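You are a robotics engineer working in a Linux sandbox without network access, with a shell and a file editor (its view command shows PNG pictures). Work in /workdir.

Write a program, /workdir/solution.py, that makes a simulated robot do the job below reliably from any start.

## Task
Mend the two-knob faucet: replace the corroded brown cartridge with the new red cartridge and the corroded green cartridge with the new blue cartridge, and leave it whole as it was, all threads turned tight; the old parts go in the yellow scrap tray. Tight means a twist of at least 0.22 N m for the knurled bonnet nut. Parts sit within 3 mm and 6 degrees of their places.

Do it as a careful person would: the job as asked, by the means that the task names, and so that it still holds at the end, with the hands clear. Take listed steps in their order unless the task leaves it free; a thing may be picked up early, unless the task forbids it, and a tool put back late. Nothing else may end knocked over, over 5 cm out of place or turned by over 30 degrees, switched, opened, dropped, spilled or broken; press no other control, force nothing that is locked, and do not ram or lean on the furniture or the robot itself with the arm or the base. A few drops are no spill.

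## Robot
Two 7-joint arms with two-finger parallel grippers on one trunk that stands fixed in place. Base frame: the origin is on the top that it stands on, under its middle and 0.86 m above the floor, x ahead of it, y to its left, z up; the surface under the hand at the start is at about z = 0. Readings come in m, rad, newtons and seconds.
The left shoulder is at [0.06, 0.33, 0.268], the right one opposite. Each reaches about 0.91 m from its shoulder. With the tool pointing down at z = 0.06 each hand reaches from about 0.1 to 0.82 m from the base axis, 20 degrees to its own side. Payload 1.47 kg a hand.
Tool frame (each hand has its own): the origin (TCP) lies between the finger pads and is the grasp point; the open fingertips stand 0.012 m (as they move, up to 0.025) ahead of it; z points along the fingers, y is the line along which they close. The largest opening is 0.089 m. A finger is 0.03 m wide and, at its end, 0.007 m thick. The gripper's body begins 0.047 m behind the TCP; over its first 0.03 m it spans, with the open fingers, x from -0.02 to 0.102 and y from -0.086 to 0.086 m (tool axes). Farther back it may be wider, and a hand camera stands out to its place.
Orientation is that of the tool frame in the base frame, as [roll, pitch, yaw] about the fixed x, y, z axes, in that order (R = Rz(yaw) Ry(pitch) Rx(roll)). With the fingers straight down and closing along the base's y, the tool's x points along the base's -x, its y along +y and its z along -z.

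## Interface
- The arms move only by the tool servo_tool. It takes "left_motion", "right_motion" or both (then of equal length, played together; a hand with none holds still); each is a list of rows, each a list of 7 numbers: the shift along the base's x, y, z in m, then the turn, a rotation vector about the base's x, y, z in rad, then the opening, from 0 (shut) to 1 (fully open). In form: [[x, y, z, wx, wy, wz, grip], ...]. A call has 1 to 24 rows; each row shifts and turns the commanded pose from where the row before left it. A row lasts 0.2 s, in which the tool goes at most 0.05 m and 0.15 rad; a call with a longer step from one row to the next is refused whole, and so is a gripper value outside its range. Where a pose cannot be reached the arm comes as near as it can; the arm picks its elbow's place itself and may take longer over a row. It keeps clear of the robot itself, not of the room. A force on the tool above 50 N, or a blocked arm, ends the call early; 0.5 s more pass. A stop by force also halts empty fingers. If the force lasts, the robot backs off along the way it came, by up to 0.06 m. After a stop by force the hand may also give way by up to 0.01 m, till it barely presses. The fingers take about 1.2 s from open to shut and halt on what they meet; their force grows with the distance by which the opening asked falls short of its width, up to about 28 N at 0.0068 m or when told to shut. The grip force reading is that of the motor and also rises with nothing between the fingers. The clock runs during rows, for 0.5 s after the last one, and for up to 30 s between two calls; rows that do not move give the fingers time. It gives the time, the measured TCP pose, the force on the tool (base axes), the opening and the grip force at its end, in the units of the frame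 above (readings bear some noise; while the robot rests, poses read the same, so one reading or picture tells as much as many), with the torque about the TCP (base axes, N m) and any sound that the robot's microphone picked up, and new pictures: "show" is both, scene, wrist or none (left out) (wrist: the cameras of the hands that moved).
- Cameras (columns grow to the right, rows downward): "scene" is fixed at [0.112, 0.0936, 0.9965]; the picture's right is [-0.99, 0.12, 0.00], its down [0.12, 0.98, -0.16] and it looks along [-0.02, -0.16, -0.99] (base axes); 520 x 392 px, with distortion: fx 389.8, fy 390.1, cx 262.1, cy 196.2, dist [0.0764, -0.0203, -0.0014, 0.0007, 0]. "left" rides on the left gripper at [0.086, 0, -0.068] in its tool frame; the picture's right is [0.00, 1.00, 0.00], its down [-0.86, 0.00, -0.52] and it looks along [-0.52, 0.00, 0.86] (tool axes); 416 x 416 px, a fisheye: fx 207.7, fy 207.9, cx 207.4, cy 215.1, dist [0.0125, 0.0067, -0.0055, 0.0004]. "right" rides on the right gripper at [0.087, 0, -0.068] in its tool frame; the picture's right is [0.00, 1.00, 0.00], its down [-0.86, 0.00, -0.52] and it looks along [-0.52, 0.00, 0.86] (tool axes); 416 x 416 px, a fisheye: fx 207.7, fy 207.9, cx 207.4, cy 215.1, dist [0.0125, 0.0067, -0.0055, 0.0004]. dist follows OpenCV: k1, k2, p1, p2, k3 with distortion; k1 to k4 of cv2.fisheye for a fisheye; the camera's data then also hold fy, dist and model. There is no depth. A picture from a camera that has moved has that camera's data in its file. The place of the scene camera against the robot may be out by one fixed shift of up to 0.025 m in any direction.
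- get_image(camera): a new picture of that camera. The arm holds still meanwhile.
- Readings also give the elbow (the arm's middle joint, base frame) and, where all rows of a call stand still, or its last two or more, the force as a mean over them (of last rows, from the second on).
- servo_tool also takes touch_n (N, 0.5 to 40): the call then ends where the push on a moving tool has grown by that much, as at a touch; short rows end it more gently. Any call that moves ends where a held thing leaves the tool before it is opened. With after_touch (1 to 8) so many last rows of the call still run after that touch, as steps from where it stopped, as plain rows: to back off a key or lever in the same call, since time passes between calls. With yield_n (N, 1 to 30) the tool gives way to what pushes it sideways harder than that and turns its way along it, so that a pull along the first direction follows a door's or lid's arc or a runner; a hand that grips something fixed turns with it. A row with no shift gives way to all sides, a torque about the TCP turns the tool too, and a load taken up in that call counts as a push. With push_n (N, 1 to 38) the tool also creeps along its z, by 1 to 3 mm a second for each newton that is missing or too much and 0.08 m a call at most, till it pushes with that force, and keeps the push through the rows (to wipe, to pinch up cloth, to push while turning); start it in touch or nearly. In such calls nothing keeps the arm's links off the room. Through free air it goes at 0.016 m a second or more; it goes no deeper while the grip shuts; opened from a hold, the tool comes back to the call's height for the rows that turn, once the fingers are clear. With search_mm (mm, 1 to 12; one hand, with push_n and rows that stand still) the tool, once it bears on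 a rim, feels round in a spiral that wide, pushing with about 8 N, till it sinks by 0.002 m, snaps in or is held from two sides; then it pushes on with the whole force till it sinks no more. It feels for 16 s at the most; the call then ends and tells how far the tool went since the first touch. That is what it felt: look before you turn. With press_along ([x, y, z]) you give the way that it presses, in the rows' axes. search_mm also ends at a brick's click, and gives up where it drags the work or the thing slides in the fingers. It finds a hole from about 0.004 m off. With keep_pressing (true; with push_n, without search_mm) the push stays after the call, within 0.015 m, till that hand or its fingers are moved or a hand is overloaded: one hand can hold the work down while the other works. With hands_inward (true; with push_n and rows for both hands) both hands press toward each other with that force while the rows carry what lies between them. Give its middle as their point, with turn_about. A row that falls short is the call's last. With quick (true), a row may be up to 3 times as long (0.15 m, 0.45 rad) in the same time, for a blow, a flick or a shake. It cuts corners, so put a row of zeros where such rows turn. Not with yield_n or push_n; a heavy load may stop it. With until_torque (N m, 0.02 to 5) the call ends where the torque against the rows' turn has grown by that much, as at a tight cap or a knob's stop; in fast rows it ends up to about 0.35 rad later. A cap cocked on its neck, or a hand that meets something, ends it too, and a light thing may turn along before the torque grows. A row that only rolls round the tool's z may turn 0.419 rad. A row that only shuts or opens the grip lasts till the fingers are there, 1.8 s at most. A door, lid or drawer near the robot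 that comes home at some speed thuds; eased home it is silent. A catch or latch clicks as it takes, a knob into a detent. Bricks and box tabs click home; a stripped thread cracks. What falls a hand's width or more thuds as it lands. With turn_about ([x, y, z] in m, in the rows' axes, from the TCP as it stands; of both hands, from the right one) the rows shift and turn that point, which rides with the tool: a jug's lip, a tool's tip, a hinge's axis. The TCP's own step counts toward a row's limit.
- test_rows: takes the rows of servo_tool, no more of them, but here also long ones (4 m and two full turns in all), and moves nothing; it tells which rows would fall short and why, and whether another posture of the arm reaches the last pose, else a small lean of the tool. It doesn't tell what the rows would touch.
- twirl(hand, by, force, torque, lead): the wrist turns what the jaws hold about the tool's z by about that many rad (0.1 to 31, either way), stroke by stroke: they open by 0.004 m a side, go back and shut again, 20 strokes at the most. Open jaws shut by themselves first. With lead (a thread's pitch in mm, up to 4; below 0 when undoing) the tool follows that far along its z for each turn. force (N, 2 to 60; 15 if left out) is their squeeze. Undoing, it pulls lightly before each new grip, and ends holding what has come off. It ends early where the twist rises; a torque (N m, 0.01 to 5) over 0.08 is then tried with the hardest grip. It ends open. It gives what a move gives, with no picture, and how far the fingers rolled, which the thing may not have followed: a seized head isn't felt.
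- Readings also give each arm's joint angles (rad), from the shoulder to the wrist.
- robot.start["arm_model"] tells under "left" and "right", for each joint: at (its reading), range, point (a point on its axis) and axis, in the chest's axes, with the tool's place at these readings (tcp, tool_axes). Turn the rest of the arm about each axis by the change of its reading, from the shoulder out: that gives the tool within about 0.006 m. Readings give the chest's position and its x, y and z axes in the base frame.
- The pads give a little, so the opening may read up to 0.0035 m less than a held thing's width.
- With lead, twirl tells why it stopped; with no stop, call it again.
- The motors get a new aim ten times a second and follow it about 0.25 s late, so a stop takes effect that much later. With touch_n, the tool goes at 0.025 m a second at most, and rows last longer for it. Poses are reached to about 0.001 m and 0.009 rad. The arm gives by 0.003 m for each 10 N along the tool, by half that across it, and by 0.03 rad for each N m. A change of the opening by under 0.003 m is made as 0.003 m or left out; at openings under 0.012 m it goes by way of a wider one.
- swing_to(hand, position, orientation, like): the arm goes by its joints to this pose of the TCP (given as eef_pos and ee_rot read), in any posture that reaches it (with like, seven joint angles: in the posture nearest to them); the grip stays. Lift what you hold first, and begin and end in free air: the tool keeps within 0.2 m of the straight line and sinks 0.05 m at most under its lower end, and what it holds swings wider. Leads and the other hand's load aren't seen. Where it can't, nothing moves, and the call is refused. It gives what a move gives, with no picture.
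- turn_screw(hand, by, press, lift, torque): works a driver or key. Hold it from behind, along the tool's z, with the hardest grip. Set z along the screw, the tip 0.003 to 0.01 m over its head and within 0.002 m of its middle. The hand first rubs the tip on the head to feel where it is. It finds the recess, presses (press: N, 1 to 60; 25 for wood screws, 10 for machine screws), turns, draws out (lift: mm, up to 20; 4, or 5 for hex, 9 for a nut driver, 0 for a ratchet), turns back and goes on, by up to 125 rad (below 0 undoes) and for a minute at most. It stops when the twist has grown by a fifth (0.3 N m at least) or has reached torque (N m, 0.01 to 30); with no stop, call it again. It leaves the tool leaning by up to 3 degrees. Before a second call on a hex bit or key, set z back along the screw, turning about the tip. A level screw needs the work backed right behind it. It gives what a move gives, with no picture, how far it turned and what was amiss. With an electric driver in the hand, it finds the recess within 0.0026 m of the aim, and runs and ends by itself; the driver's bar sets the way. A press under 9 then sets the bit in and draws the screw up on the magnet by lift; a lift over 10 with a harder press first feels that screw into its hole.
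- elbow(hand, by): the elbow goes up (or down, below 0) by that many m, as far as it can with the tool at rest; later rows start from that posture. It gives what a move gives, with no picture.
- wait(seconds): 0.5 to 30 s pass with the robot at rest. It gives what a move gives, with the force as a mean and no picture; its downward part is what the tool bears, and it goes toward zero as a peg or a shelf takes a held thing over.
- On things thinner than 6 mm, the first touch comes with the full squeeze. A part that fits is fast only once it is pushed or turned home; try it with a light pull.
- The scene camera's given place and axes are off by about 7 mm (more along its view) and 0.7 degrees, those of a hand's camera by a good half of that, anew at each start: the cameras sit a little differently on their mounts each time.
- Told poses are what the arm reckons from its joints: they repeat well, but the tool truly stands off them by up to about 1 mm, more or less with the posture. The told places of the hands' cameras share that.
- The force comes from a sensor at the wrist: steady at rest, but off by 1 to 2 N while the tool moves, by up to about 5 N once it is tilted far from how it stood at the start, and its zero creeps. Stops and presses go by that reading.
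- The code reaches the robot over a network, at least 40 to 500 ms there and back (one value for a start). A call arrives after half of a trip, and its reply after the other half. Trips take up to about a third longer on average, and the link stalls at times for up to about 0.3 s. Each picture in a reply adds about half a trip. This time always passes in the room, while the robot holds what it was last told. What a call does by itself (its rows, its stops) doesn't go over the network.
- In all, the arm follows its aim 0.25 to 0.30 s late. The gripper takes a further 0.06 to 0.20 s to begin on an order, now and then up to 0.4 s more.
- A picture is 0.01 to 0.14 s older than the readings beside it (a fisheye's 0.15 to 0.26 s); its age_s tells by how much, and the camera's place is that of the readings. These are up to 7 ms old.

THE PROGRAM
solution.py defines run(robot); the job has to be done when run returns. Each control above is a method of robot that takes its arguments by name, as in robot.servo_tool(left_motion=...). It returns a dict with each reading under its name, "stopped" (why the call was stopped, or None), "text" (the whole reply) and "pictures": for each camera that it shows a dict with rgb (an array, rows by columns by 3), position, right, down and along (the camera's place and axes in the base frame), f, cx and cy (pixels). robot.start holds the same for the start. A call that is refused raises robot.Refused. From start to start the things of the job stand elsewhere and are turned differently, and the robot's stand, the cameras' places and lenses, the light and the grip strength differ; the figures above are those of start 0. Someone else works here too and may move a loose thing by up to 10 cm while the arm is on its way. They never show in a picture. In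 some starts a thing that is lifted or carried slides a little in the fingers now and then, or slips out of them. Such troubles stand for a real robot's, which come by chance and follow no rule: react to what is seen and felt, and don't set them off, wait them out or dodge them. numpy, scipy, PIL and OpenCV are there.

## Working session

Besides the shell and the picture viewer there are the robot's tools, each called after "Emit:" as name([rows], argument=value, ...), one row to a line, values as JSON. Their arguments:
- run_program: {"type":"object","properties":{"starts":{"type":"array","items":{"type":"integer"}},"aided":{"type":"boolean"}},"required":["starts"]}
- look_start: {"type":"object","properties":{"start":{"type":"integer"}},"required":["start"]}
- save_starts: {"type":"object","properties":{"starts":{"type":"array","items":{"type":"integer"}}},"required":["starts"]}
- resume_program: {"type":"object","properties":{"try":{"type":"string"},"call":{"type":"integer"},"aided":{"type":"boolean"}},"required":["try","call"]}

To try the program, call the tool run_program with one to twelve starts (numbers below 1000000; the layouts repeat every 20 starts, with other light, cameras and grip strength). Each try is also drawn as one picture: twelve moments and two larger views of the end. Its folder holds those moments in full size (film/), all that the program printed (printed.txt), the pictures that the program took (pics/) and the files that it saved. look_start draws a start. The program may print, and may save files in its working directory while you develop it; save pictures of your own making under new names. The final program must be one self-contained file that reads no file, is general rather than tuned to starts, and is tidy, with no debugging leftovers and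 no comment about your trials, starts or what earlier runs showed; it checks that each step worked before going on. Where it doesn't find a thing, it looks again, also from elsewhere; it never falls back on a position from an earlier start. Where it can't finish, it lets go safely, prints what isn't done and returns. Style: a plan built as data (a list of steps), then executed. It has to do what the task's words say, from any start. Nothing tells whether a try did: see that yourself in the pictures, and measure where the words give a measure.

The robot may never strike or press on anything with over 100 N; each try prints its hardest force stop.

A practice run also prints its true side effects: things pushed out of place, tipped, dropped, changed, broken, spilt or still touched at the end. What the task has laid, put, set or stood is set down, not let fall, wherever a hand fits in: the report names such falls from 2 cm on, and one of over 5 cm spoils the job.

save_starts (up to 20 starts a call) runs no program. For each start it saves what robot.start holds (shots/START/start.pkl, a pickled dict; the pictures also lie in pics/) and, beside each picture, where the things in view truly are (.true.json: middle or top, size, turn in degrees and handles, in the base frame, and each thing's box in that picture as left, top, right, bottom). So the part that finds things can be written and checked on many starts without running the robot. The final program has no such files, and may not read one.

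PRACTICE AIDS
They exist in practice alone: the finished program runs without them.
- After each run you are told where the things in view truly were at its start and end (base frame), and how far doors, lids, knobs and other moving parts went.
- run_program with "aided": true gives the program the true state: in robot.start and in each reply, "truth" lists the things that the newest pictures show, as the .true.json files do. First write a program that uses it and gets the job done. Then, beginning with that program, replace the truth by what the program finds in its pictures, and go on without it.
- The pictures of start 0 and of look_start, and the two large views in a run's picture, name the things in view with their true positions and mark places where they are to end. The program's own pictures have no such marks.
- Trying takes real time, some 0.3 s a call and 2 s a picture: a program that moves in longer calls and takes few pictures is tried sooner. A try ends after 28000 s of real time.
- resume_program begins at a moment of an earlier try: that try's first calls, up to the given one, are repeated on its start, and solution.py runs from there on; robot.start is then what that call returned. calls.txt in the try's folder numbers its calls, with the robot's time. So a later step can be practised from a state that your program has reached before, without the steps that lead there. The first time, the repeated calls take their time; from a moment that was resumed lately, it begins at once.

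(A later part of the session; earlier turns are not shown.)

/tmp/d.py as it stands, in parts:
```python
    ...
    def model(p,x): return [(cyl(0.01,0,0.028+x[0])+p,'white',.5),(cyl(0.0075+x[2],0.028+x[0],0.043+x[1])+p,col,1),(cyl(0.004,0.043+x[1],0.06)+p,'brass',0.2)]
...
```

View /workdir/dev/m.png

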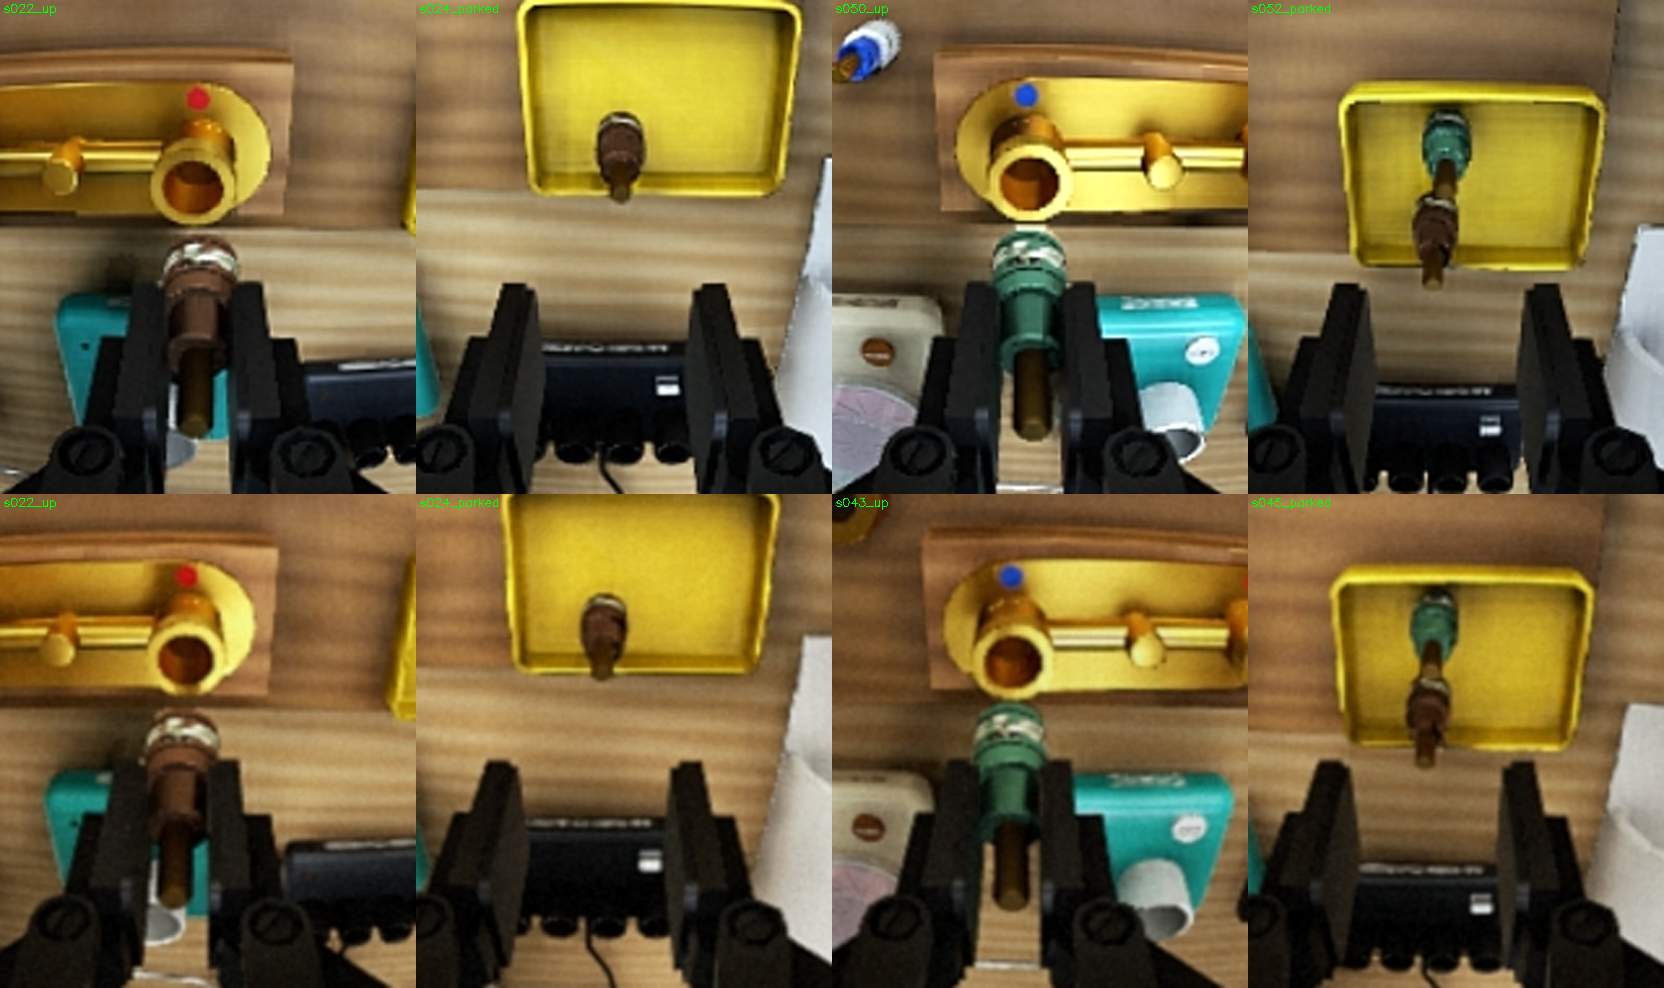

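```bash
mkdir -p /workdir/src && cd /workdir/src && cat > 1_core.py <<'E'
"""Mend a two-knob faucet: swap both cartridges and put everything back together."""
import math
from collections import namedtuple

import cv2
import numpy as np
from scipy.optimize import least_squares, minimize
from scipy.spatial.transform import Rotation

FULL_GAP = 0.0887
AHEAD, LEFT, UP = np.eye(3)
DOWN = np.diag([-1.0, 1.0, -1.0])       # fingers down, closing along y, camera towards the robot


class Trouble(Exception):
    """A step did not work."""


# ---------------------------------------------------------------- geometry

def vec(*values):
    return np.array(values, float)


def unit(v):
    return np.asarray(v, float) / np.linalg.norm(v)


def turn(axis, angle):
    """The rotation matrix about a unit axis."""
    x, y, z = axis
    k = np.array([[0, -z, y], [z, 0, -x], [-y, x, 0]], float)
    return np.eye(3) + math.sin(angle) * k + (1 - math.cos(angle)) * (k @ k)


def rotvec(matrix):
    return Rotation.from_matrix(matrix).as_rotvec()


def spun(vector):
    return Rotation.from_rotvec(vector).as_matrix()


def angle_between(one, other):
    return math.acos(np.clip((np.trace(one @ other.T) - 1) / 2, -1, 1))


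def down(yaw):
    """Fingers straight down, turned by yaw about the vertical."""
    return turn(UP, yaw) @ DOWN


def around(count):
    return np.linspace(-math.pi, math.pi, count, endpoint=False)


def at_height(point, z):
    return vec(point[0], point[1], z)


def apart(one, other):
    """The level distance between two points."""
    return math.hypot(one[0] - other[0], one[1] - other[1])


class Pose(namedtuple("Pose", "pos rot")):
    """A place and axes."""

    def __call__(self, points):
        return np.asarray(points, float) @ self.rot.T + self.pos

    def __matmul__(self, other):
        return Pose(self(other.pos), self.rot @ other.rot)

    def inverse(self):
        return Pose(-self.pos @ self.rot, self.rot.T)

    def raised(self, by):
        return Pose(self.pos + by * UP, self.rot)

    @property
    def tilt(self):
        return math.acos(np.clip(self.rot[2, 2], -1, 1))


def upright(pos, yaw=0.0):
    return Pose(np.array(pos, float), turn(UP, yaw))


def drum(radius, low, high, x=0.0, y=0.0):
    """Points on the rims of an upright cylinder."""
    return np.array([(x + radius * math.cos(a), y + radius * math.sin(a), z) for z in {low, high} for a in around(20)])


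def block(*spans):
    """A lattice of points that fills a box, given by its spans along x, y and z."""
    steps = [np.linspace(low, high, math.ceil(abs(high - low) / 0.015) + 1) for low, high in spans]
    return np.stack(np.meshgrid(*steps), -1).reshape(-1, 3)


# ---------------------------------------------------------------- kinematics

class Chain:
    """Forward and inverse kinematics of one arm."""

    def __init__(self, model, chest):
        self.at = np.array(model["at"])
        self.low, self.high = np.array(model["range"]).T
        self.points = np.array(model["point"]) + chest
        self.axes = np.array([unit(a) for a in model["axis"]])
        self.tcp = np.array(model["tcp"]) + chest
        self.rot = Rotation.from_matrix(np.array(model["tool_axes"]).T).as_matrix()

    def forward(self, q):
        """The tool's pose, and each joint's point and axis."""
        rot, shift = np.eye(3), np.zeros(3)
        points, axes = np.empty((7, 3)), np.empty((7, 3))
        for i in range(7):
            points[i], axes[i] = rot @ self.points[i] + shift, rot @ self.axes[i]
            step = turn(axes[i], q[i] - self.at[i])
            rot, shift = step @ rot, step @ (shift - points[i]) + points[i]
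        return Pose(rot @ self.tcp + shift, rot @ self.rot), points, axes

    def solve(self, pose, q, rounds):
        """Joint angles near q that give this pose, or None."""
        for _ in range(rounds):
            now, points, axes = self.forward(q)
            error = np.concatenate([pose.pos - now.pos, 0.25 * rotvec(pose.rot @ now.rot.T)])
            size = np.linalg.norm(error)
            if size < 1e-3:
                return q
            jac = np.vstack([np.cross(axes, now.pos - points).T, 0.25 * axes.T])
            step = jac.T @ np.linalg.solve(jac @ jac.T + 2e-4 * np.eye(6), error * min(1.0, 0.12 / size))
            q = np.clip(q + step, self.low + 0.04, self.high - 0.04)
        return None

    def margin(self, q):
        """How far the joints are from their stops."""
        return float(np.min(np.minimum(q - self.low, self.high - q)))

    def posture(self, pose):
        """The plain elbow-up posture for a pose, or None."""
        wrist = pose((0, 0, -0.25)) - self.points[0]
        q = vec(math.atan2(wrist[1], wrist[0]) * self.axes[0][2], -0.3, 0, 2.1, 0, 1.3, 0)
        now, _, axes = self.forward(q)
        twist = Rotation.from_matrix(pose.rot @ now.rot.T).as_quat()
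        q[6] = (2 * math.atan2(twist[:3] @ axes[6], twist[3]) + math.pi) % math.tau - math.pi
        return self.solve(pose, np.clip(q, self.low + 0.05, self.high - 0.05), rounds=30)

    def follows(self, q, poses):
        """Whether the arm can pass through these poses from the posture q on."""
        for pose in poses:
            q = self.solve(pose, q, rounds=15)
            if q is None:
                return False
        return self.margin(q) > 0.08


# ---------------------------------------------------------------- the arms

def tip_reach(gap):
    """How far the fingertips stand ahead of the TCP at this opening."""
    return math.sqrt(0.055 ** 2 - (gap / 2 - 0.009) ** 2) - 0.030


HOUSING = np.vstack([block((-0.02, 0.02), (-0.04, 0.04), (-0.047, -0.047)),
                     block((-0.0375, 0.0375), (-0.05, 0.05), (-0.24, -0.062)),
                     block((0.05, 0.102), (-0.016, 0.016), (-0.1, -0.05))])


def hand_points(gap):
    """Points that fill the hand at this opening, in the tool's axes."""
    widths = ((0.0, 0.007), (0.015, 0.008), (0.03, 0.014), (0.045, 0.028), (0.06, 0.042))
    fingers = [block((-0.015, 0.015), (side * gap / 2, side * (gap / 2 + width)), [tip_reach(gap) - back] * 2)
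               for side in (-1, 1) for back, width in widths]
    return np.vstack([HOUSING, *fingers])


class Arm:
    """One arm: its readings, the pose that it was last told, and its moves."""

    def __init__(self, robot, readings, side):
        self.robot, self.readings, self.side = robot, readings, side
        self.sign = 1 if side == "left" else -1
        self.chain = Chain(readings["arm_model"][side], np.array(readings["chest position"]))
        self.aim, self.asked_gap = self.pose, min(self.gap, FULL_GAP)
        self.camera_error, self.camera_gains = np.zeros(6), np.ones(3)
        self.load, self.load_pose = None, None
        self.resting = False

    pos = property(lambda self: np.array(self.readings[self.side + "_eef_pos"]))
    rot = property(lambda self: Rotation.from_euler("xyz", self.readings[self.side + "_ee_rot"]).as_matrix())
    pose = property(lambda self: Pose(self.pos, self.rot))
    force = property(lambda self: np.array(self.readings[self.side + "_wrist_force"]))
    torque = property(lambda self: np.array(self.readings[self.side + "_ft_torque"]))
    gap = property(lambda self: self.readings[self.side + "_finger_gap"])
    joints = property(lambda self: np.array(self.readings[self.side + "_joint angles"]))

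    def call(self, control, **arguments):
        reply = getattr(self.robot, control)(**arguments)
        self.readings.update(reply)
        return reply

    def play(self, rows, **options):
        """Run rows of shifts and turns; keep track of the pose that they ask for; stop where the robot does."""
        self.resting = False
        for first in range(0, len(rows), 24):
            part = [[*map(float, row), self.asked_gap / FULL_GAP] for row in rows[first:first + 24]]
            reply = self.call("servo_tool", **{self.side + "_motion": part}, **options)
            ended = reply["stopped"] or "out of reach" in reply["text"]
            for row in np.array(part):
                self.aim = Pose(self.aim.pos + row[:3], spun(row[3:6]) @ self.aim.rot)
            if ended or "yield_n" in options or "push_n" in options:
                self.aim = self.pose
            if ended:
                break
        return reply

    def steps_to(self, poses):
        """The shifts and turns that lead from the pose last told through these."""
        return [np.concatenate([goal.pos - last.pos, rotvec(goal.rot @ last.rot.T)])
                for last, goal in zip([self.aim, *poses], poses)]

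    def path(self, poses, step=0.045, **options):
        """Go in straight lines through these poses."""
        rows = []
        for leg in self.steps_to(poses):
            count = max(1, math.ceil(np.linalg.norm(leg[:3]) / step), math.ceil(np.linalg.norm(leg[3:]) / 0.145))
            rows += [leg / count] * count
        return self.play(rows, **options)

    def move(self, pose, **options):
        return self.path([pose], **options)

    def rise(self, by, **options):
        return self.move(self.aim.raised(by), **options)

    def stay(self, rows, **options):
        return self.play(np.zeros((rows, 6)), **options)

    def jaws(self, gap, **options):
        self.asked_gap = gap
        return self.stay(1, **options)

    def can_pass(self, poses):
        """Ask the robot whether these poses are in reach, one after the other."""
        rows = [[*map(float, leg), self.asked_gap / FULL_GAP] for leg in self.steps_to(poses)]
        try:
            return "fall short" not in self.robot.test_rows(**{self.side + "_motion": rows})["text"]
        except self.robot.Refused:
            return False

    def swing(self, pose, posture):
        self.resting = False
        self.call("swing_to", hand=self.side, position=pose.pos.tolist(),
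                  orientation=Rotation.from_matrix(pose.rot).as_euler("xyz").tolist(), like=posture.tolist())
        self.aim = self.pose

    def view(self):
        """A picture from the hand's camera, once the hand is still."""
        self.call("wait", seconds=0.5)
        picture = self.call("get_image", camera=self.side)["pictures"][self.side]
        return View(picture, self.rot, self.camera_error, self.camera_gains)
E
cat > 2_view.py <<'E'


# ---------------------------------------------------------------- pictures

def ramp(value, middle, width):
    return np.clip((value - middle) / width, -1, 1)


# From -1 (not at all) to 1 (fully), given red, green and blue as shares of the brightest of them.
COLOURS = {
    "red": lambda r, g, b: ramp(r - g - abs(g - b), 0.3, 0.2),
    "blue": lambda r, g, b: ramp(b - np.maximum(r, g), 0.17, 0.2),
    "green": lambda r, g, b: np.minimum(ramp(g - r, 0.12, 0.15), ramp(g - b, 0.08, 0.08)),
    "white": lambda r, g, b: ramp(np.minimum(np.minimum(r, g), b), 0.68, 0.15),
    "brass": lambda r, g, b: ramp(g - b, 0.40, 0.08),
    "yellow": lambda r, g, b: np.minimum(ramp(g - b, 0.45, 0.12), ramp(g - r, -0.25, 0.06)),
    "brown": lambda r, g, b: np.minimum(ramp(r - g, 0.27, 0.08), ramp(b - g, -0.27, 0.08)),
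}

# A convex piece of a thing: it shows its colour (weight above 0), only hides what is behind it (0),
# or is a border in which the colour must not go on (below 0).
Mark = namedtuple("Mark", "points colour weight")


class View:
    """A picture from a hand's fisheye camera, whose mounting error is given in the tool's axes."""

    def __init__(self, picture, tool, error=np.zeros(6), gains=np.ones(3)):
        self.picture, self.tool, self.gains = picture, tool, gains
        self.focal, self.middle = vec(picture["f"], picture["fy"]), vec(picture["cx"], picture["cy"])
        self.bend = [*picture["dist"][::-1], 1]
        self.origin = np.array(picture["position"]) + tool @ error[:3]
        self.axes = np.array([picture["right"], picture["down"], picture["along"]]) @ spun(tool @ error[3:]).T
        self.size = np.array(picture["rgb"].shape[1::-1])
        self.maps = {}

    def project(self, points):
        """The pixels of points."""
        local = (points - self.origin) @ self.axes.T
        off = np.hypot(local[..., 0], local[..., 1]) + 1e-9
        angle = np.minimum(np.arctan2(off, local[..., 2]), 1.5)
        return local[..., :2] * (angle * np.polyval(self.bend, angle ** 2) / off)[..., None] * self.focal + self.middle

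    def on_level(self, pixel, z):
        """The point at this height that a pixel shows."""
        plane = (pixel - self.middle) / self.focal
        off = angle = np.linalg.norm(plane) + 1e-9
        for _ in range(5):
            angle = off / np.polyval(self.bend, angle ** 2)
        ray = vec(*(plane / off * math.sin(angle)), math.cos(angle)) @ self.axes
        return self.origin + ray * (z - self.origin[2]) / min(ray[2], -0.05)

    def sample(self, image, points):
        """The values of an image of this view where it shows the points."""
        column, row = np.clip(np.round(self.project(points)).astype(int), 0, self.size - 1).T
        return image[row, column]

    def shade(self, colour):
        """How much each pixel has of a colour."""
        if colour not in self.maps:
            rgb = (self.picture["rgb"] * self.gains).astype(np.float32)
            bright = rgb.max(2)
            if colour == "dark":
                closed = cv2.morphologyEx(bright, cv2.MORPH_CLOSE, np.ones((35, 35), np.uint8))
                self.maps[colour] = ramp(-bright / (closed + 10), -0.55, 0.25)
            else:
                shares = np.moveaxis(rgb, 2, 0) / (bright + 10)
                self.maps[colour] = COLOURS[colour](*shares) * np.clip((bright - 22) / 25, 0, 1)
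        return self.maps[colour]

    def blobs(self, colour):
        """The middles and areas of the patches of a colour."""
        _, _, stats, middles = cv2.connectedComponentsWithStats((self.shade(colour) > 0.2).astype(np.uint8))
        return [(middle, area) for middle, area in zip(middles[1:], stats[1:, cv2.CC_STAT_AREA]) if area >= 6]

    def match(self, marks, pose):
        """Paint the marks at a pose, near ones first; give the pixels that bear them out, and all their pixels."""
        free = np.ones(self.size[::-1], np.float32)
        score = area = 0.0
        placed = [(pose(mark.points), mark) for mark in marks]
        placed.sort(key=lambda item: (item[1].weight < 0, np.linalg.norm(item[0].mean(0) - self.origin)))
        for points, mark in placed:
            hull = cv2.convexHull(self.project(points).astype(np.float32))[:, 0]
            left, top = np.maximum(hull.min(0), 0).astype(int)
            right, bottom = np.minimum(hull.max(0) + 2, self.size).astype(int)
            if len(hull) < 3 or right <= left or bottom <= top:
                continue
            edges = np.roll(hull, -1, 0) - hull
            edges /= np.hypot(*edges.T)[:, None] + 1e-9
            across = edges[:, 1:] * (hull[:, :1] - np.arange(left, right, dtype=np.float32))
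            along = edges[:, :1] * (np.arange(top, bottom, dtype=np.float32) - hull[:, 1:])
            window = np.s_[top:bottom, left:right]
            painted = np.clip((across[:, None] + along[:, :, None]).min(0) + 0.5, 0, 1) * free[window]
            free[window] -= painted
            if mark.weight:
                shade = self.shade(mark.colour)[window]
                score += mark.weight * float((painted * (shade if mark.weight > 0 else np.maximum(shade, 0))).sum())
                area += max(mark.weight, 0) * float(painted.sum())
        return score, area

    def quality(self, marks, pose):
        """How well the picture bears out the marks at a pose, from -1 to 1."""
        score, area = self.match(marks, pose)
        return score / (area + 4)


def fit(views, marks, pose, shifts=(AHEAD, LEFT), turns=()):
    """The pose near this one, shifted along and turned about the given axes, that the views bear out best."""
    pivot = pose(np.vstack([mark.points for mark in marks]).mean(0))
    shifts, turns = np.reshape(shifts, (-1, 3)), np.reshape(turns, (-1, 3))

    def moved(x):
        spin = spun(0.06 * x[len(shifts):] @ turns)
        return Pose(pivot + spin @ (pose.pos - pivot) + 0.002 * x[:len(shifts)] @ shifts, spin @ pose.rot)

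    count = len(shifts) + len(turns)
    best = minimize(lambda x: -sum(view.match(marks, moved(x))[0] for view in views), np.zeros(count),
                    method="Nelder-Mead", options={"initial_simplex": np.vstack([np.zeros(count), np.eye(count)]),
                                                   "xatol": 0.03, "fatol": 0.1, "maxfev": 60 * count})
    return moved(best.x)
E
cat > /tmp/t1.py <<'E'
import pickle,time,json,glob
for f in ('1_core','2_view'): exec(open(f'/workdir/src/{f}.py').read())
CAPS=[Mark(drum(0.009,0.122,0.122,0,s*0.051),c,1) for s,c in ((1,'red'),(-1,'blue'))]+[Mark(drum(0.013,0.122,0.122,0,s*0.051),c,-1) for s,c in ((1,'red'),(-1,'blue'))]
def pairs(view,left,right,z,spacing):
    L,R=[[view.on_level(p,z) for p,_ in view.blobs(c)] for c in (left,right)]
    return [upright(at_height((a+b)/2,0),math.atan2(b[0]-a[0],a[1]-b[1])) for a in L for b in R if abs(apart(a,b)-spacing)<0.008]
for n in range(20):
    s=pickle.load(open(f'/workdir/shots/{n}/start.pkl','rb'))
    d=json.load(open(glob.glob(f'/workdir/shots/{n}/pics/*scene.true.json')[0])); d=d if isinstance(d,list) else d['things']
    T=[t for t in d if t['name'] in('faucet body',)]
    out=[]
    t0=time.time()
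    for side in('left','right'):
        v=View(s['pictures'][side],DOWN)
        for p in pairs(v,'red','blue',0.122,0.102):
            p=fit([v],CAPS,p,turns=[UP]); out.append((side[0],np.round(p.pos[:2],3).tolist(),round(rotvec(p.rot)[2],2),round(v.quality(CAPS,p),2)))
    print(n,T[0]['centre'][:2] if T else None,out,round(time.time()-t0,2))
E
python3 /tmp/t1.py | sed 's/np.float64//g'
```

```text
0 [0.285, 0.02] [('l', [0.284, 0.022], (-0.01), 0.46), ('r', [0.283, 0.02], (0.0), 0.49)] 0.12
1 [0.335, 0.07] [('l', [0.333, 0.071], (-0.03), 0.44), ('r', [0.337, 0.064], (-0.01), 0.56)] 0.09
2 [0.285, 0.07] [('l', [0.294, 0.071], (0.0), 0.52), ('r', [0.286, 0.072], (-0.0), 0.63)] 0.1
3 [0.335, 0.12] [('l', [0.334, 0.118], (-0.04), 0.48), ('r', [0.338, 0.121], (0.03), 0.49)] 0.09
4 [0.335, -0.03] [('l', [0.339, -0.032], (0.05), 0.44), ('r', [0.332, -0.026], (0.01), 0.55), ('r', [0.364, -0.124], (-2.52), 0.26)] 0.11
5 None [('l', [0.285, 0.019], (-0.04), 0.53), ('l', [0.243, -0.131], (-2.92), 0.03)] 0.1
6 [0.335, -0.03] [('l', [0.332, -0.029], (-0.0), 0.45), ('r', [0.328, -0.027], (0.01), 0.49)] 0.1
7 None [('l', [0.279, -0.083], (-0.03), 0.44), ('r', [0.283, -0.081], (0.02), 0.58)] 0.09
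8 [0.335, -0.03] [('l', [0.333, -0.033], (0.02), 0.5), ('r', [0.337, -0.033], (0.01), 0.55)] 0.09
9 [0.335, 0.02] [('l', [0.337, 0.027], (0.01), 0.5), ('r', [0.336, 0.012], (0.01), 0.69)] 0.08
10 [0.335, 0.12] [('l', [0.334, 0.115], (-0.01), 0.49), ('r', [0.331, 0.122], (0.01), 0.58)] 0.09
11 [0.335, -0.03] [('l', [0.286, -0.092], (1.73), 0.45), ('l', [0.334, -0.032], (-0.01), 0.44), ('r', [0.337, -0.029], (-0.02), 0.43)] 0.11
12 [0.335, 0.02] [('l', [0.331, 0.024], (0.03), 0.42), ('r', [0.334, 0.02], (0.04), 0.48)] 0.09
13 [0.335, -0.03] [('l', [0.315, -0.129], (2.81), 0.39), ('l', [0.33, -0.032], (0.0), 0.42), ('r', [0.337, -0.023], (0.04), 0.4)] 0.1
14 None [('l', [0.279, -0.034], (-0.02), 0.56), ('r', [0.32, -0.167], (-0.43), 0.02)] 0.09
15 [0.335, -0.03] [('l', [0.304, -0.117], (2.43), 0.38), ('l', [0.337, -0.03], (0.02), 0.42), ('r', [0.332, -0.031], (0.01), 0.45)] 0.1
16 [0.285, 0.07] [('l', [0.276, 0.061], (0.02), 0.4), ('r', [0.291, 0.069], (0.02), 0.56)] 0.09
17 None [('l', [0.293, 0.072], (0.0), 0.46), ('r', [0.285, 0.064], (0.0), 0.56)] 0.08
18 None [('l', [0.289, -0.025], (-0.01), 0.48), ('l', [0.314, -0.024], (0.51), 0.35), ('r', [0.284, -0.03], (0.02), 0.52)] 0.11
19 [0.285, 0.02] [('l', [0.262, -0.077], (2.68), 0.33), ('l', [0.284, 0.019], (-0.01), 0.47), ('r', [0.282, 0.02], (0.02), 0.53)] 0.11
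```

```bash
cd /workdir/src && python3 - <<'E'
s=open('2_view.py').read()
s=s.replace("placed.sort(key=lambda item: (item[1].weight < 0, np.linalg.norm(item[0].mean(0) - self.origin)))","placed.sort(key=lambda item: np.linalg.norm(item[0].mean(0) - self.origin))")
open('2_view.py','w').write(s)
E
cat > 3_things.py <<'E'


# ---------------------------------------------------------------- the things and their measures

VALVE = 0.051           # from the faucet's middle to each valve; the red side is +y, the spout points to -x
BOARD_TOP = 0.012
SIDES = {"red": 1, "blue": -1}

# solids and marks are given from the foot; seat: the foot's height when fitted; grip: the TCP's place;
# width: what the jaws read when they hold it; opening: how far they open for it.
Kind = namedtuple("Kind", "name solids marks seat grip width opening")


def disc(radius, z, x=0.0, y=0.0):
    return drum(radius, z, z, x, y)


def knob(colour):
    body = drum(0.0205, 0, 0.032)
    marks = [Mark(disc(0.009, 0.032), colour, 1), Mark(body, colour, -0.5)]
    return Kind("knob", [body], marks, 0.09, vec(0, 0, 0.028), 0.0405, 0.056)


def cartridge(colour, body_colour):
    collar, body, stem = drum(0.0075, 0.027, 0.042), drum(0.01, 0, 0.027), drum(0.004, 0.042, 0.06)
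    marks = [Mark(collar, colour, 1), Mark(body, body_colour, 0.5), Mark(stem, "brass", 0.3)]
    return Kind("cartridge", [collar, body, stem], marks, 0.0515, vec(0, 0, 0.0555), 0.0148, 0.038)


def nut():
    body = drum(0.0185, 0, 0.017)
    marks = [Mark(body, "brass", 1), Mark(disc(0.007, 0.017), "brass", 0), Mark(disc(0.026, 0), "brass", -1)]
    return Kind("nut", [body], marks, 0.0655, vec(0, 0, 0.027), 0.0365, 0.052)


def cover():
    solids = [block((-0.0275, 0.0275), (-0.078, 0.078), (0, 0.045)),
              block((-0.096, 0.012), (-0.011, 0.011), (0.055, 0.104))]
    dot = disc(0.0045, 0) @ turn(LEFT, math.pi / 2)
    marks = [Mark(disc(0.0085, 0.045, 0, side * VALVE), "dark", 1) for side in (1, -1)]
    marks += [Mark(dot + (-0.0275, side * 0.0475, 0.024), colour, 1) for colour, side in SIDES.items()]
    return Kind("cover", solids, marks, 0.044, vec(-0.012, 0, 0.091), 0.0207, 0.045)


def tray():
    box = block((-0.0425, 0.0425), (-0.055, 0.055), (0, 0.022))
    marks = [Mark(box, "yellow", 1), Mark(block((-0.06, 0.06), (-0.072, 0.072), (0, 0)), "yellow", -1)]
    return Kind("tray", [box], marks, None, None, None, None)


# The faucet's body on its pedestal, and the board that carries it and the spares' holder.
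BOARD = block((-0.14, 0.06), (-0.27, 0.27), (BOARD_TOP, BOARD_TOP))
FIXTURE = [BOARD, block((-0.036, 0.036), (-0.087, 0.087), (0.045, 0.045)),
           block((-0.008, 0.008), (-VALVE, VALVE), (0.072, 0.072)),
           disc(0.016, 0.076, 0, VALVE), disc(0.016, 0.076, 0, -VALVE),
           block((-0.132, -0.09), (-0.256, -0.152), (0.027, 0.027))]
PLATE_DOTS = [[Mark(disc(0.0045, 0.044, -0.0228, side * VALVE), colour, 1)] for colour, side in SIDES.items()]
TRUNK = [disc(0.055, 1.0), disc(0.064, 1.0, 0.06, 0.33), disc(0.064, 1.0, 0.06, -0.33)]
TALLEST = 0.2


class Part:
    """A thing of the job; its place is "seat", "bench", "hand", "tray" or None when it has to be looked for."""

    def __init__(self, name, kind, side=0, place=None):
        self.name, self.kind, self.side, self.place = name, kind, side, place
        self.pose = None
        self.points = np.vstack(kind.solids)


class Relief:
    """The heights of what stands on the table, on a grid."""
    CELL, CORNER, SIZE = 0.0025, vec(-0.3, -0.9), np.array([480, 720])

    def __init__(self, solids):
        self.grids = {0: np.zeros(self.SIZE[::-1], np.float32)}
        for points in sorted(solids, key=lambda points: points[:, 2].max()):
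            cv2.fillConvexPoly(self.grids[0], cv2.convexHull(self.cells(points)), float(points[:, 2].max()))

    def cells(self, points):
        return np.clip(np.round((points[..., :2] - self.CORNER) / self.CELL), 0, self.SIZE - 1).astype(np.int32)

    def under(self, points, margin=0.0):
        """The greatest height within a margin of each point."""
        cells = round(margin / self.CELL)
        if cells not in self.grids:
            kernel = cv2.getStructuringElement(cv2.MORPH_ELLIPSE, (2 * cells + 1,) * 2)
            self.grids[cells] = cv2.dilate(self.grids[0], kernel)
        index = self.cells(points)
        return self.grids[cells][index[..., 1], index[..., 0]]

    def room(self, points, margin):
        """How far the points stay above what lies within a margin of them."""
        return float((points[:, 2] - self.under(points, margin)).min())
E
cat > 4_motion.py <<'E'


# ---------------------------------------------------------------- moving among the things

Option = namedtuple("Option", "arm pose cost", defaults=[0.0])


class Bench:
    """Knows where the things are, and moves the hands so that they keep clear of them."""

    def __init__(self, robot):
        self.robot, self.readings = robot, dict(robot.start)
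        self.arms = [Arm(robot, self.readings, side) for side in ("right", "left")]
        self.faucet, self.clutter = None, []
        parts = [Part("cover", cover(), 0, "seat"), Part("tray", tray())]
        for (colour, side), old in zip(SIDES.items(), ("brown", "green")):
            parts += [Part(f"{colour} knob", knob(colour), side, "seat"), Part(f"{colour} nut", nut(), side, "seat"),
                      Part(f"{old} cartridge", cartridge(old, old), side, "seat"),
                      Part(f"{colour} cartridge", cartridge(colour, "white"), side)]
        self.parts = {part.name: part for part in parts}

    def seat(self, part):
        """The pose of a part when it is fitted."""
        return self.faucet @ upright((0, part.side * VALVE, part.kind.seat))

    def set_faucet(self, pose):
        """Note where the faucet stands; what is fitted to it goes along."""
        change = None if self.faucet is None else pose @ self.faucet.inverse()
        self.faucet = pose
        for part in self.parts.values():
            if part.place == "seat":
                part.pose = self.seat(part) if part.pose is None else change @ part.pose

    def relief(self, but=(), extra=()):
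        if self.faucet is None:
            return Relief([*TRUNK, block((0, 0.9), (-0.9, 0.9), (TALLEST, TALLEST))])
        things = [part.pose(solid) for part in self.parts.values() for solid in part.kind.solids
                  if part.place in ("seat", "bench", "tray") and part not in but]
        return Relief([*TRUNK, *map(self.faucet, FIXTURE), *self.clutter, *things, *extra])

    def other(self, arm):
        return self.arms[arm is self.arms[0]]

    def strain(self, arm, pose, hand, relief):
        """How awkward a pose is; infinite where the hand would touch something or the arm cannot take it."""
        points = pose(hand)
        if relief.room(points, 0.0025) < 0.001:
            return math.inf
        posture = arm.chain.posture(pose)
        if posture is None or arm.chain.margin(posture) < 0.1:
            return math.inf
        cramped = sum(relief.room(points, margin) < 0.001 for margin in (0.005, 0.01, 0.015))
        return 4 * max(0.0, 0.5 - arm.chain.margin(posture)) + 0.5 * cramped

    def route(self, arm, corners, goal, winding, relief):
        """Poses that lead by way of the corners to the goal, just high enough to pass over everything."""
        body = hand_points(max(arm.gap, arm.asked_gap))
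        if arm.load:
            body = np.vstack([body, arm.load_pose(arm.load.points)])
        start, spin = arm.aim, rotvec(goal.rot @ arm.aim.rot.T)
        stops = [(start.pos, 0), *zip(corners, (0, 1)), (goal.pos, 1)]
        sweep = np.linalg.norm(spin + winding * math.tau * UP)
        samples = [(start.pos, 0)]
        for (here, begun), (there, ended) in zip(stops, stops[1:]):
            count = 3 * max(1, math.ceil(apart(here, there) / 0.04), math.ceil((ended - begun) * sweep / 0.14))
            samples += [(here + (there - here) * k / count, begun + (ended - begun) * k / count)
                        for k in range(1, count + 1)]
        poses = [Pose(pos, turn(UP, share * winding * math.tau) @ spun(share * spin) @ start.rot)
                 for pos, share in samples]
        need = np.array([pose.pos[2] + max(0.0, 0.012 - relief.room(pose(body), 0.0125)) for pose in poses])
        if need.max() > 0.6:
            return None
        need = np.array([need[max(0, k - 2):k + 3].max() for k in range(0, len(poses), 3)])
        need = np.minimum(np.maximum.accumulate(need), np.maximum.accumulate(need[::-1])[::-1])
        return [Pose(at_height(pose.pos, z), pose.rot) for pose, z in zip(poses[::3], need)] + [goal]

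    def travel(self, arm, goal, then=()):
        """Go to a pose from which the poses in then are in reach; False, without a move, where there is no way."""
        relief = self.relief()
        detour = [vec(max(pos[0], 0.26), *pos[1:]) for pos in (arm.aim.pos, goal.pos)]
        for corners in ([], detour):
            for winding in (0, 1, -1):
                poses = self.route(arm, corners, goal, winding, relief)
                if poses is None:
                    continue
                checked = [*poses[:-1][::max(2, math.ceil(len(poses) / 18))], goal, *then]
                if arm.chain.follows(arm.joints, checked) and arm.can_pass(checked):
                    self.expect_arrival(arm, arm.path(poses), goal)
                    return True
        return False

    def expect_arrival(self, arm, reply, goal):
        self.check_load(arm)
        if np.linalg.norm(arm.pos - goal.pos) > 0.006 or angle_between(arm.rot, goal.rot) > 0.06:
            raise Trouble(f"the {arm.side} hand did not get through: {reply['stopped'] or 'out of reach'}")

    def check_load(self, arm):
        """Make sure that the hand still holds its part."""
        part = arm.load
        if part and arm.gap < arm.load_gap - 0.004:
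            part.pose, part.place, arm.load = arm.pose @ arm.load_pose, None, None
            raise Trouble(f"the {part.name} slipped out of the fingers")

    def reach(self, options, hover=0.0, gap=None, but=()):
        """Bring a hand over the least awkward of these poses, the other hand out of its way; give that option."""
        relief, hand = self.relief(but), hand_points(gap or options[0].arm.gap)
        costs = [option.cost + 0.15 * angle_between(option.pose.rot, option.arm.aim.rot) + 0.6 * option.arm.resting
                 + self.strain(option.arm, option.pose, hand, relief) for option in options]
        for index in np.argsort(costs)[:8]:
            if costs[index] == math.inf:
                break
            arm, pose, _ = options[index]
            self.rest(self.other(arm))
            if gap:
                arm.asked_gap = gap
            if self.travel(arm, pose.raised(hover), [pose]):
                return options[index]
        raise Trouble("no hand finds a way there")

    def rest(self, arm):
        """Take a hand out to its side."""
        if arm.resting:
            return
        pose = Pose(vec(0.24, arm.sign * 0.56, 0.36), down(arm.sign * 1.9))
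        if not self.travel(arm, pose):
            arm.move(Pose(at_height(arm.aim.pos, max(0.32, arm.aim.pos[2])), arm.aim.rot))
            arm.swing(pose, arm.chain.posture(pose))
        arm.resting = True

    def look(self, pos, yaw=0.0, arms=None):
        """A view from a hand at this place, turned by about this yaw."""
        busy = [arm for arm in self.arms if arm.load]
        options = [Option(arm, Pose(np.array(pos), down(yaw + off)), abs(off))
                   for arm in busy or arms or self.arms for off in around(12)]
        return self.reach(options).arm.view()
E
sed -i 's/self.load, self.load_pose = None, None/self.load = self.load_pose = self.load_gap = None/' 1_core.py
cat > ../dev/collect.py <<'E'

def pairs(view,left,right,z,spacing):
    L,R=[[view.on_level(p,z) for p,_ in view.blobs(c)] for c in (left,right)]
    return [upright(at_height((a+b)/2,0),math.atan2(b[0]-a[0],a[1]-b[1])) for a in L for b in R if abs(apart(a,b)-spacing)<0.008]
import pickle,traceback,time
LOG=open('log.txt','a',buffering=1)
def log(*a): print(*a,file=LOG)
def run(robot):
    try: job(robot)
    except Exception: traceback.print_exc(); traceback.print_exc(file=LOG)
def job(robot):
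    b=Bench(robot); out=[]; T={}
    def keep(v,arm,tag):
        for t in b.readings.get('truth',[]): T[t['name']]=t
        out.append({'pic':v.picture,'rot':v.tool,'pos':arm.pos,'side':arm.side,'tag':tag}); log(tag,arm.side,b.readings['time'],np.round(arm.pos,3),np.round(arm.joints,2),round(time.process_time(),1))
        pickle.dump({'views':out,'truth':T},open('views.pkl','wb'))
    vs=[View(robot.start['pictures'][a.side],a.rot) for a in b.arms]
    for v,a in zip(vs,b.arms): keep(v,a,'start')
    ps=[p for v in vs for p in pairs(v,'red','blue',0.122,0.102) if abs(rotvec(p.rot)[2])<0.12]
    b.set_faucet(ps[0])
    b.clutter=[b.faucet(block((0.1,0.5),(-0.7,0.7),(0.19,0.19)))]
    for arm in b.arms[::-1]:
        for y,z,yaw in ((0,0.3,0),(1,0.19,0),(1,0.19,-1),(0,0.3,-1),(-1,0.19,0),(-1,0.19,1),(0,0.3,1)):
            keep(b.look(b.faucet((0,y*VALVE,z)),yaw*math.pi/2,[arm]),arm,'cal')
    for x,y in ((0.42,0.3),(0.26,0.3),(0.26,0.1),(0.42,0.1),(0.42,-0.1),(0.26,-0.1),(0.26,-0.3),(0.42,-0.3)):
        v=b.look(vec(x,y+b.faucet.pos[1]*0.5,0.27)); keep(v,[a for a in b.arms if not a.resting][0],'sweep')
E
cd /workdir && cat src/1_core.py src/2_view.py src/3_things.py src/4_motion.py dev/collect.py > solution.py && python3 -c "import solution"
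```

```text
(no output)
```

Emit:
run_program(starts=[0,4], aided=true)

```text
start 0: the program ran to its end; ended at 126 s after 99 calls; force stops 0; side effects: none; picture: runs/015_start0/film.png
truly, at the start (base frame, m): new red cartridge middle [0.096, -0.238, 0.01], turned -89.0 degrees; new blue cartridge middle [0.134, -0.143, 0.03], turned 150.0 degrees; chrome spout cover middle [0.251, 0.02, 0.096], turned -90.0 degrees; red faucet knob middle [0.285, 0.071, 0.106], turned -90.0 degrees; blue faucet knob middle [0.285, -0.031, 0.106], turned -90.0 degrees; scrap top [0.295, 0.228, 0.016], turned -90.0 degrees; yellow scrap tray middle [0.295, 0.228, 0.023], turned -90.0 degrees; shaker start key middle [0.41, 0.065, 0.035], slid to -0.0 (shut 0.0, open 0.003); shaker cradle middle [0.455, 0.048, 0.049], turned to -0.0 degrees (shut 0.0, open 8.0); faucet body middle [0.285, 0.02, 0.045], turned -90.0 degrees; brush washer key middle [0.41, -0.12, 0.038], slid to -0.0 (shut 0.0, open 0.003); battery charger middle [0.493, 0.2, 0.024], turned -90.0 degrees; rechargeable battery middle [0.486, 0.004, 0.058], turned 0.0 degrees; brush washer plug middle [0.676, 0.16, 0.192], turned -90.0 degrees; battery charger plug middle [0.676, 0.22, 0.192], turned -90.0 degrees; polish shaker middle [0.448, 0.04, 0.03], turned -90.0 degrees
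truly, at the end (base frame, m): new red cartridge middle [0.096, -0.238, 0.01], turned -89.0 degrees; new blue cartridge middle [0.134, -0.143, 0.03], turned 150.0 degrees; chrome spout cover middle [0.251, 0.02, 0.096], turned -90.0 degrees; red faucet knob middle [0.285, 0.071, 0.106], turned -90.0 degrees; blue faucet knob middle [0.285, -0.031, 0.106], turned -90.0 degrees; scrap top [0.295, 0.228, 0.016], turned -90.0 degrees; flosser wand middle [0.421, -0.49, 0.126], turned -90.0 degrees; water flosser plug middle [0.676, -0.3, 0.192], turned -90.0 degrees; flosser switch middle [0.442, -0.435, 0.038], turned to -0.0 degrees (shut 0.0, open 50.0); toothbrush dock middle [0.54, -0.3, 0.021], turned -90.0 degrees; brush washer key middle [0.41, -0.12, 0.038], slid to -0.0 (shut 0.0, open 0.003); brush washer middle [0.463, -0.14, 0.073], turned -90.0 degrees; water flosser middle [0.501, -0.46, 0.088], turned -90.0 degrees; toothbrush dock cord middle [0.647, -0.259, 0.06]; water flosser cord middle [0.635, -0.36, 0.048]; beaker middle [0.21, -0.47, 0.043], turned 0.0 degrees
truly, parts that move: shaker start key slides from 0 (shut) to 3 (open) mm: -0 at the start, -0 to -0 on the way, -0 at the end; shaker cradle turns from 0 (shut) to 8 (open) degrees: -0 at the start, -0 to -0 on the way, -0 at the end; brush washer key slides from 0 (shut) to 3 (open) mm: -0 at the start, -0 to -0 on the way, -0 at the end; charger switch turns from 0 (shut) to 50 (open) degrees: -0 at the start, -0 to -0 on the way, -0 at the end; wax warmer lid turns from 0 (shut) to 105 (open) degrees: -0 at the start, -0 to -0 on the way, -0 at the end; nail lamp timer key slides from 0 (shut) to 3 (open) mm: -0 at the start, -0 to -0 on the way, -0 at the end; wax warmer dial turns from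 0 (shut) to 200 (open) degrees: 0 at the start, 0 to 0 on the way, 0 at the end; flosser switch turns from 0 (shut) to 50 (open) degrees: -0 at the start, -0 to -0 on the way, -0 at the end

start 4: the program ran to its end; ended at 129 s after 99 calls; force stops 0; side effects: none; picture: runs/015_start4/film.png
truly, at the start (base frame, m): new red cartridge middle [0.423, -0.151, 0.026], turned -87.0 degrees; new blue cartridge middle [0.149, -0.223, 0.01], turned -89.0 degrees; chrome spout cover middle [0.301, -0.03, 0.096], turned -90.0 degrees; red faucet knob middle [0.335, 0.021, 0.106], turned -90.0 degrees; blue faucet knob middle [0.335, -0.081, 0.106], turned -90.0 degrees; scrap top [0.345, 0.178, 0.016], turned -90.0 degrees; brush washer key middle [0.46, -0.17, 0.038], slid to -0.0 (shut 0.0, open 0.003); brush washer middle [0.513, -0.19, 0.073], turned -90.0 degrees; rechargeable battery middle [0.536, -0.046, 0.058], turned 0.0 degrees; yellow scrap tray middle [0.345, 0.178, 0.023], turned -90.0 degrees; faucet body middle [0.335, -0.03, 0.045], turned -90.0 degrees; shaker start key middle [0.46, 0.015, 0.035], slid to -0.0 (shut 0.0, open 0.003); shaker cradle middle [0.505, -0.002, 0.049], turned to -0.0 degrees (shut 0.0, open 8.0); charger switch middle [0.515, 0.19, 0.027], turned to -0.0 degrees (shut 0.0, open 50.0); toothbrush dock plug middle [0.726, -0.29, 0.192], turned -90.0 degrees; faucet repair board middle [0.295, -0.03, 0.02], turned -90.0 degrees
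truly, at the end (base frame, m): new red cartridge middle [0.423, -0.151, 0.026], turned -87.0 degrees; new blue cartridge middle [0.149, -0.223, 0.01], turned -89.0 degrees; chrome spout cover middle [0.301, -0.03, 0.096], turned -90.0 degrees; red faucet knob middle [0.335, 0.021, 0.106], turned -90.0 degrees; blue faucet knob middle [0.335, -0.081, 0.106], turned -90.0 degrees; scrap top [0.345, 0.178, 0.016], turned -90.0 degrees; brush washer key middle [0.46, -0.17, 0.038], slid to -0.0 (shut 0.0, open 0.003); brush washer middle [0.513, -0.19, 0.073], turned -90.0 degrees; flosser wand middle [0.471, -0.54, 0.126], turned -90.0 degrees; flosser switch middle [0.492, -0.485, 0.038], turned to -0.0 degrees (shut 0.0, open 50.0); toothbrush dock middle [0.59, -0.35, 0.021], turned -90.0 degrees; toothbrush dock plug middle [0.726, -0.29, 0.192], turned -90.0 degrees; water flosser plug middle [0.726, -0.35, 0.192], turned -90.0 degrees; water flosser middle [0.551, -0.51, 0.088], turned -90.0 degrees; beaker middle [0.26, -0.52, 0.043], turned 0.0 degrees; toothbrush dock cord middle [0.697, -0.309, 0.06]
truly, parts that move: brush washer key slides from 0 (shut) to 3 (open) mm: -0 at the start, -0 to -0 on the way, -0 at the end; shaker start key slides from 0 (shut) to 3 (open) mm: -0 at the start, -0 to -0 on the way, -0 at the end; shaker cradle turns from 0 (shut) to 8 (open) degrees: -0 at the start, -0 to -0 on the way, -0 at the end; charger switch turns from 0 (shut) to 50 (open) degrees: -0 at the start, -0 to -0 on the way, -0 at the end; wax warmer dial turns from 0 (shut) to 200 (open) degrees: 0 at the start, 0 to 0 on the way, 0 at the end; flosser switch turns from 0 (shut) to 50 (open) degrees: -0 at the start, -0 to -0 on the way, -0 at the end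; nail lamp timer key slides from 0 (shut) to 3 (open) mm: -0 at the start, -0 to -0 on the way, -0 at the end; wax warmer lid turns from 0 (shut) to 105 (open) degrees: -0 at the start, -0 to -0 on the way, -0 at the end
```

```bash
cd /workdir && cat runs/015_start4/log.txt runs/015_start4/printed.txt | cut -c1-200; cat > dev/vw.py <<'E'
import sys,pickle,numpy as np,cv2
# vw.py out cols scale file idx,idx.. [file idx..]
out,cols,scale=sys.argv[1],int(sys.argv[2]),float(sys.argv[3]); a=sys.argv[4:]; ims=[]
for f,idx in zip(a[::2],a[1::2]):
    V=pickle.load(open(f,'rb'))['views']
    for i in ([int(k) for k in idx.split(',')] if '-' not in idx[1:] else range(*map(int,idx.split('-')))):
        im=cv2.resize(np.ascontiguousarray(V[i]['pic']['rgb'][:,:,::-1]),None,fx=scale,fy=scale,interpolation=cv2.INTER_CUBIC)
        cv2.putText(im,f"{f.split('/')[-2][4:]} {i} {V[i]['tag']}",(3,12),0,0.45,(0,255,0),1); ims.append(im)
while len(ims)%cols: ims.append(np.zeros_like(ims[0]))
cv2.imwrite(out,np.vstack([np.hstack(ims[i:i+cols]) for i in range(0,len(ims),cols)]))
E
python3 dev/vw.py dev/m.png 4 1 runs/015_start4/views.pkl 8-24
```

```text
start right 0.0 [ 0.413 -0.209  0.281] [ 1.38 -0.58 -0.84  2.22 -0.44  1.36 -2.41] 0.4
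start left 0.0 [0.374 0.116 0.314] [ 0.89 -0.35 -0.24  2.13 -0.09  1.35 -2.46] 0.4
cal left 7.5 [ 0.333 -0.028  0.3  ] [ 0.99 -0.1  -0.07  1.94 -0.01  1.3  -2.22] 0.5
cal left 10.8 [0.333 0.023 0.19 ] [ 0.95 -0.15 -0.1   2.32 -0.02  0.97 -2.28] 0.6
cal left 21.2 [0.333 0.023 0.19 ] [ 0.62 -0.15  0.22  2.32  0.04  0.97  2.38] 0.7
cal left 24.6 [ 0.332 -0.027  0.3  ] [ 0.64 -0.1   0.27  1.95  0.03  1.3   2.46] 0.7
cal left 34.9 [ 0.333 -0.079  0.191] [ 0.64  0.12  0.35  2.02 -0.04  1.02 -2.12] 0.8
cal left 40.1 [ 0.333 -0.08   0.191] [ 0.7   0.12  0.29  2.02 -0.04  1.01 -0.56] 0.8
cal left 43.6 [ 0.333 -0.028  0.301] [ 0.65 -0.1   0.25  1.94  0.03  1.3  -0.67] 0.9
cal right 53.5 [ 0.332 -0.028  0.299] [ 1.25 -0.26 -0.37  2.09 -0.09  1.3  -2.22] 1.0
cal right 56.8 [0.332 0.022 0.19 ] [ 1.26 -0.04 -0.34  2.2  -0.01  0.98 -2.22] 1.0
cal right 62.1 [0.332 0.023 0.189] [ 1.18 -0.04 -0.26  2.2  -0.01  0.98 -0.65] 1.1
cal right 65.5 [ 0.332 -0.028  0.299] [ 1.23 -0.26 -0.35  2.09 -0.09  1.3  -0.66] 1.1
cal right 70.7 [ 0.332 -0.078  0.189] [ 1.43 -0.36 -0.64  2.45 -0.26  1.   -2.18] 1.2
cal right 81.0 [ 0.332 -0.078  0.189] [ 0.73 -0.29  0.02  2.46  0.    0.97  2.31] 1.3
cal right 84.4 [ 0.332 -0.028  0.299] [ 0.78 -0.25  0.05  2.09  0.01  1.29  2.39] 1.3
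sweep left 94.8 [0.42  0.286 0.271] [ 1.2  -0.65 -0.86  2.27 -0.48  1.36 -2.05] 1.5
sweep left 98.4 [0.26  0.287 0.271] [ 0.97 -1.16 -0.45  2.63 -0.41  1.62 -1.86] 1.5
sweep left 102.3 [0.26  0.086 0.271] [ 1.41 -0.62 -0.42  2.42 -0.25  1.31 -2.02] 1.6
sweep left 106.0 [0.42  0.086 0.271] [ 1.4  -0.2  -0.74  2.07 -0.14  1.22 -2.43] 1.7
sweep left 110.0 [ 0.419 -0.114  0.271] [ 1.42  0.4  -0.67  1.49  0.25  1.34 -2.41] 1.7
sweep left 113.7 [ 0.26  -0.114  0.271] [ 1.68  0.04 -0.54  1.88  0.02  1.23 -2.01] 1.8
sweep left 117.9 [ 0.26  -0.314  0.271] [ 1.37  0.98 -0.42  0.45  0.35  1.74 -1.95] 1.9
sweep right 128.7 [ 0.42  -0.313  0.27 ] [ 1.95 -1.58 -0.85  2.17 -1.12  2.16 -1.51] 2.1
```

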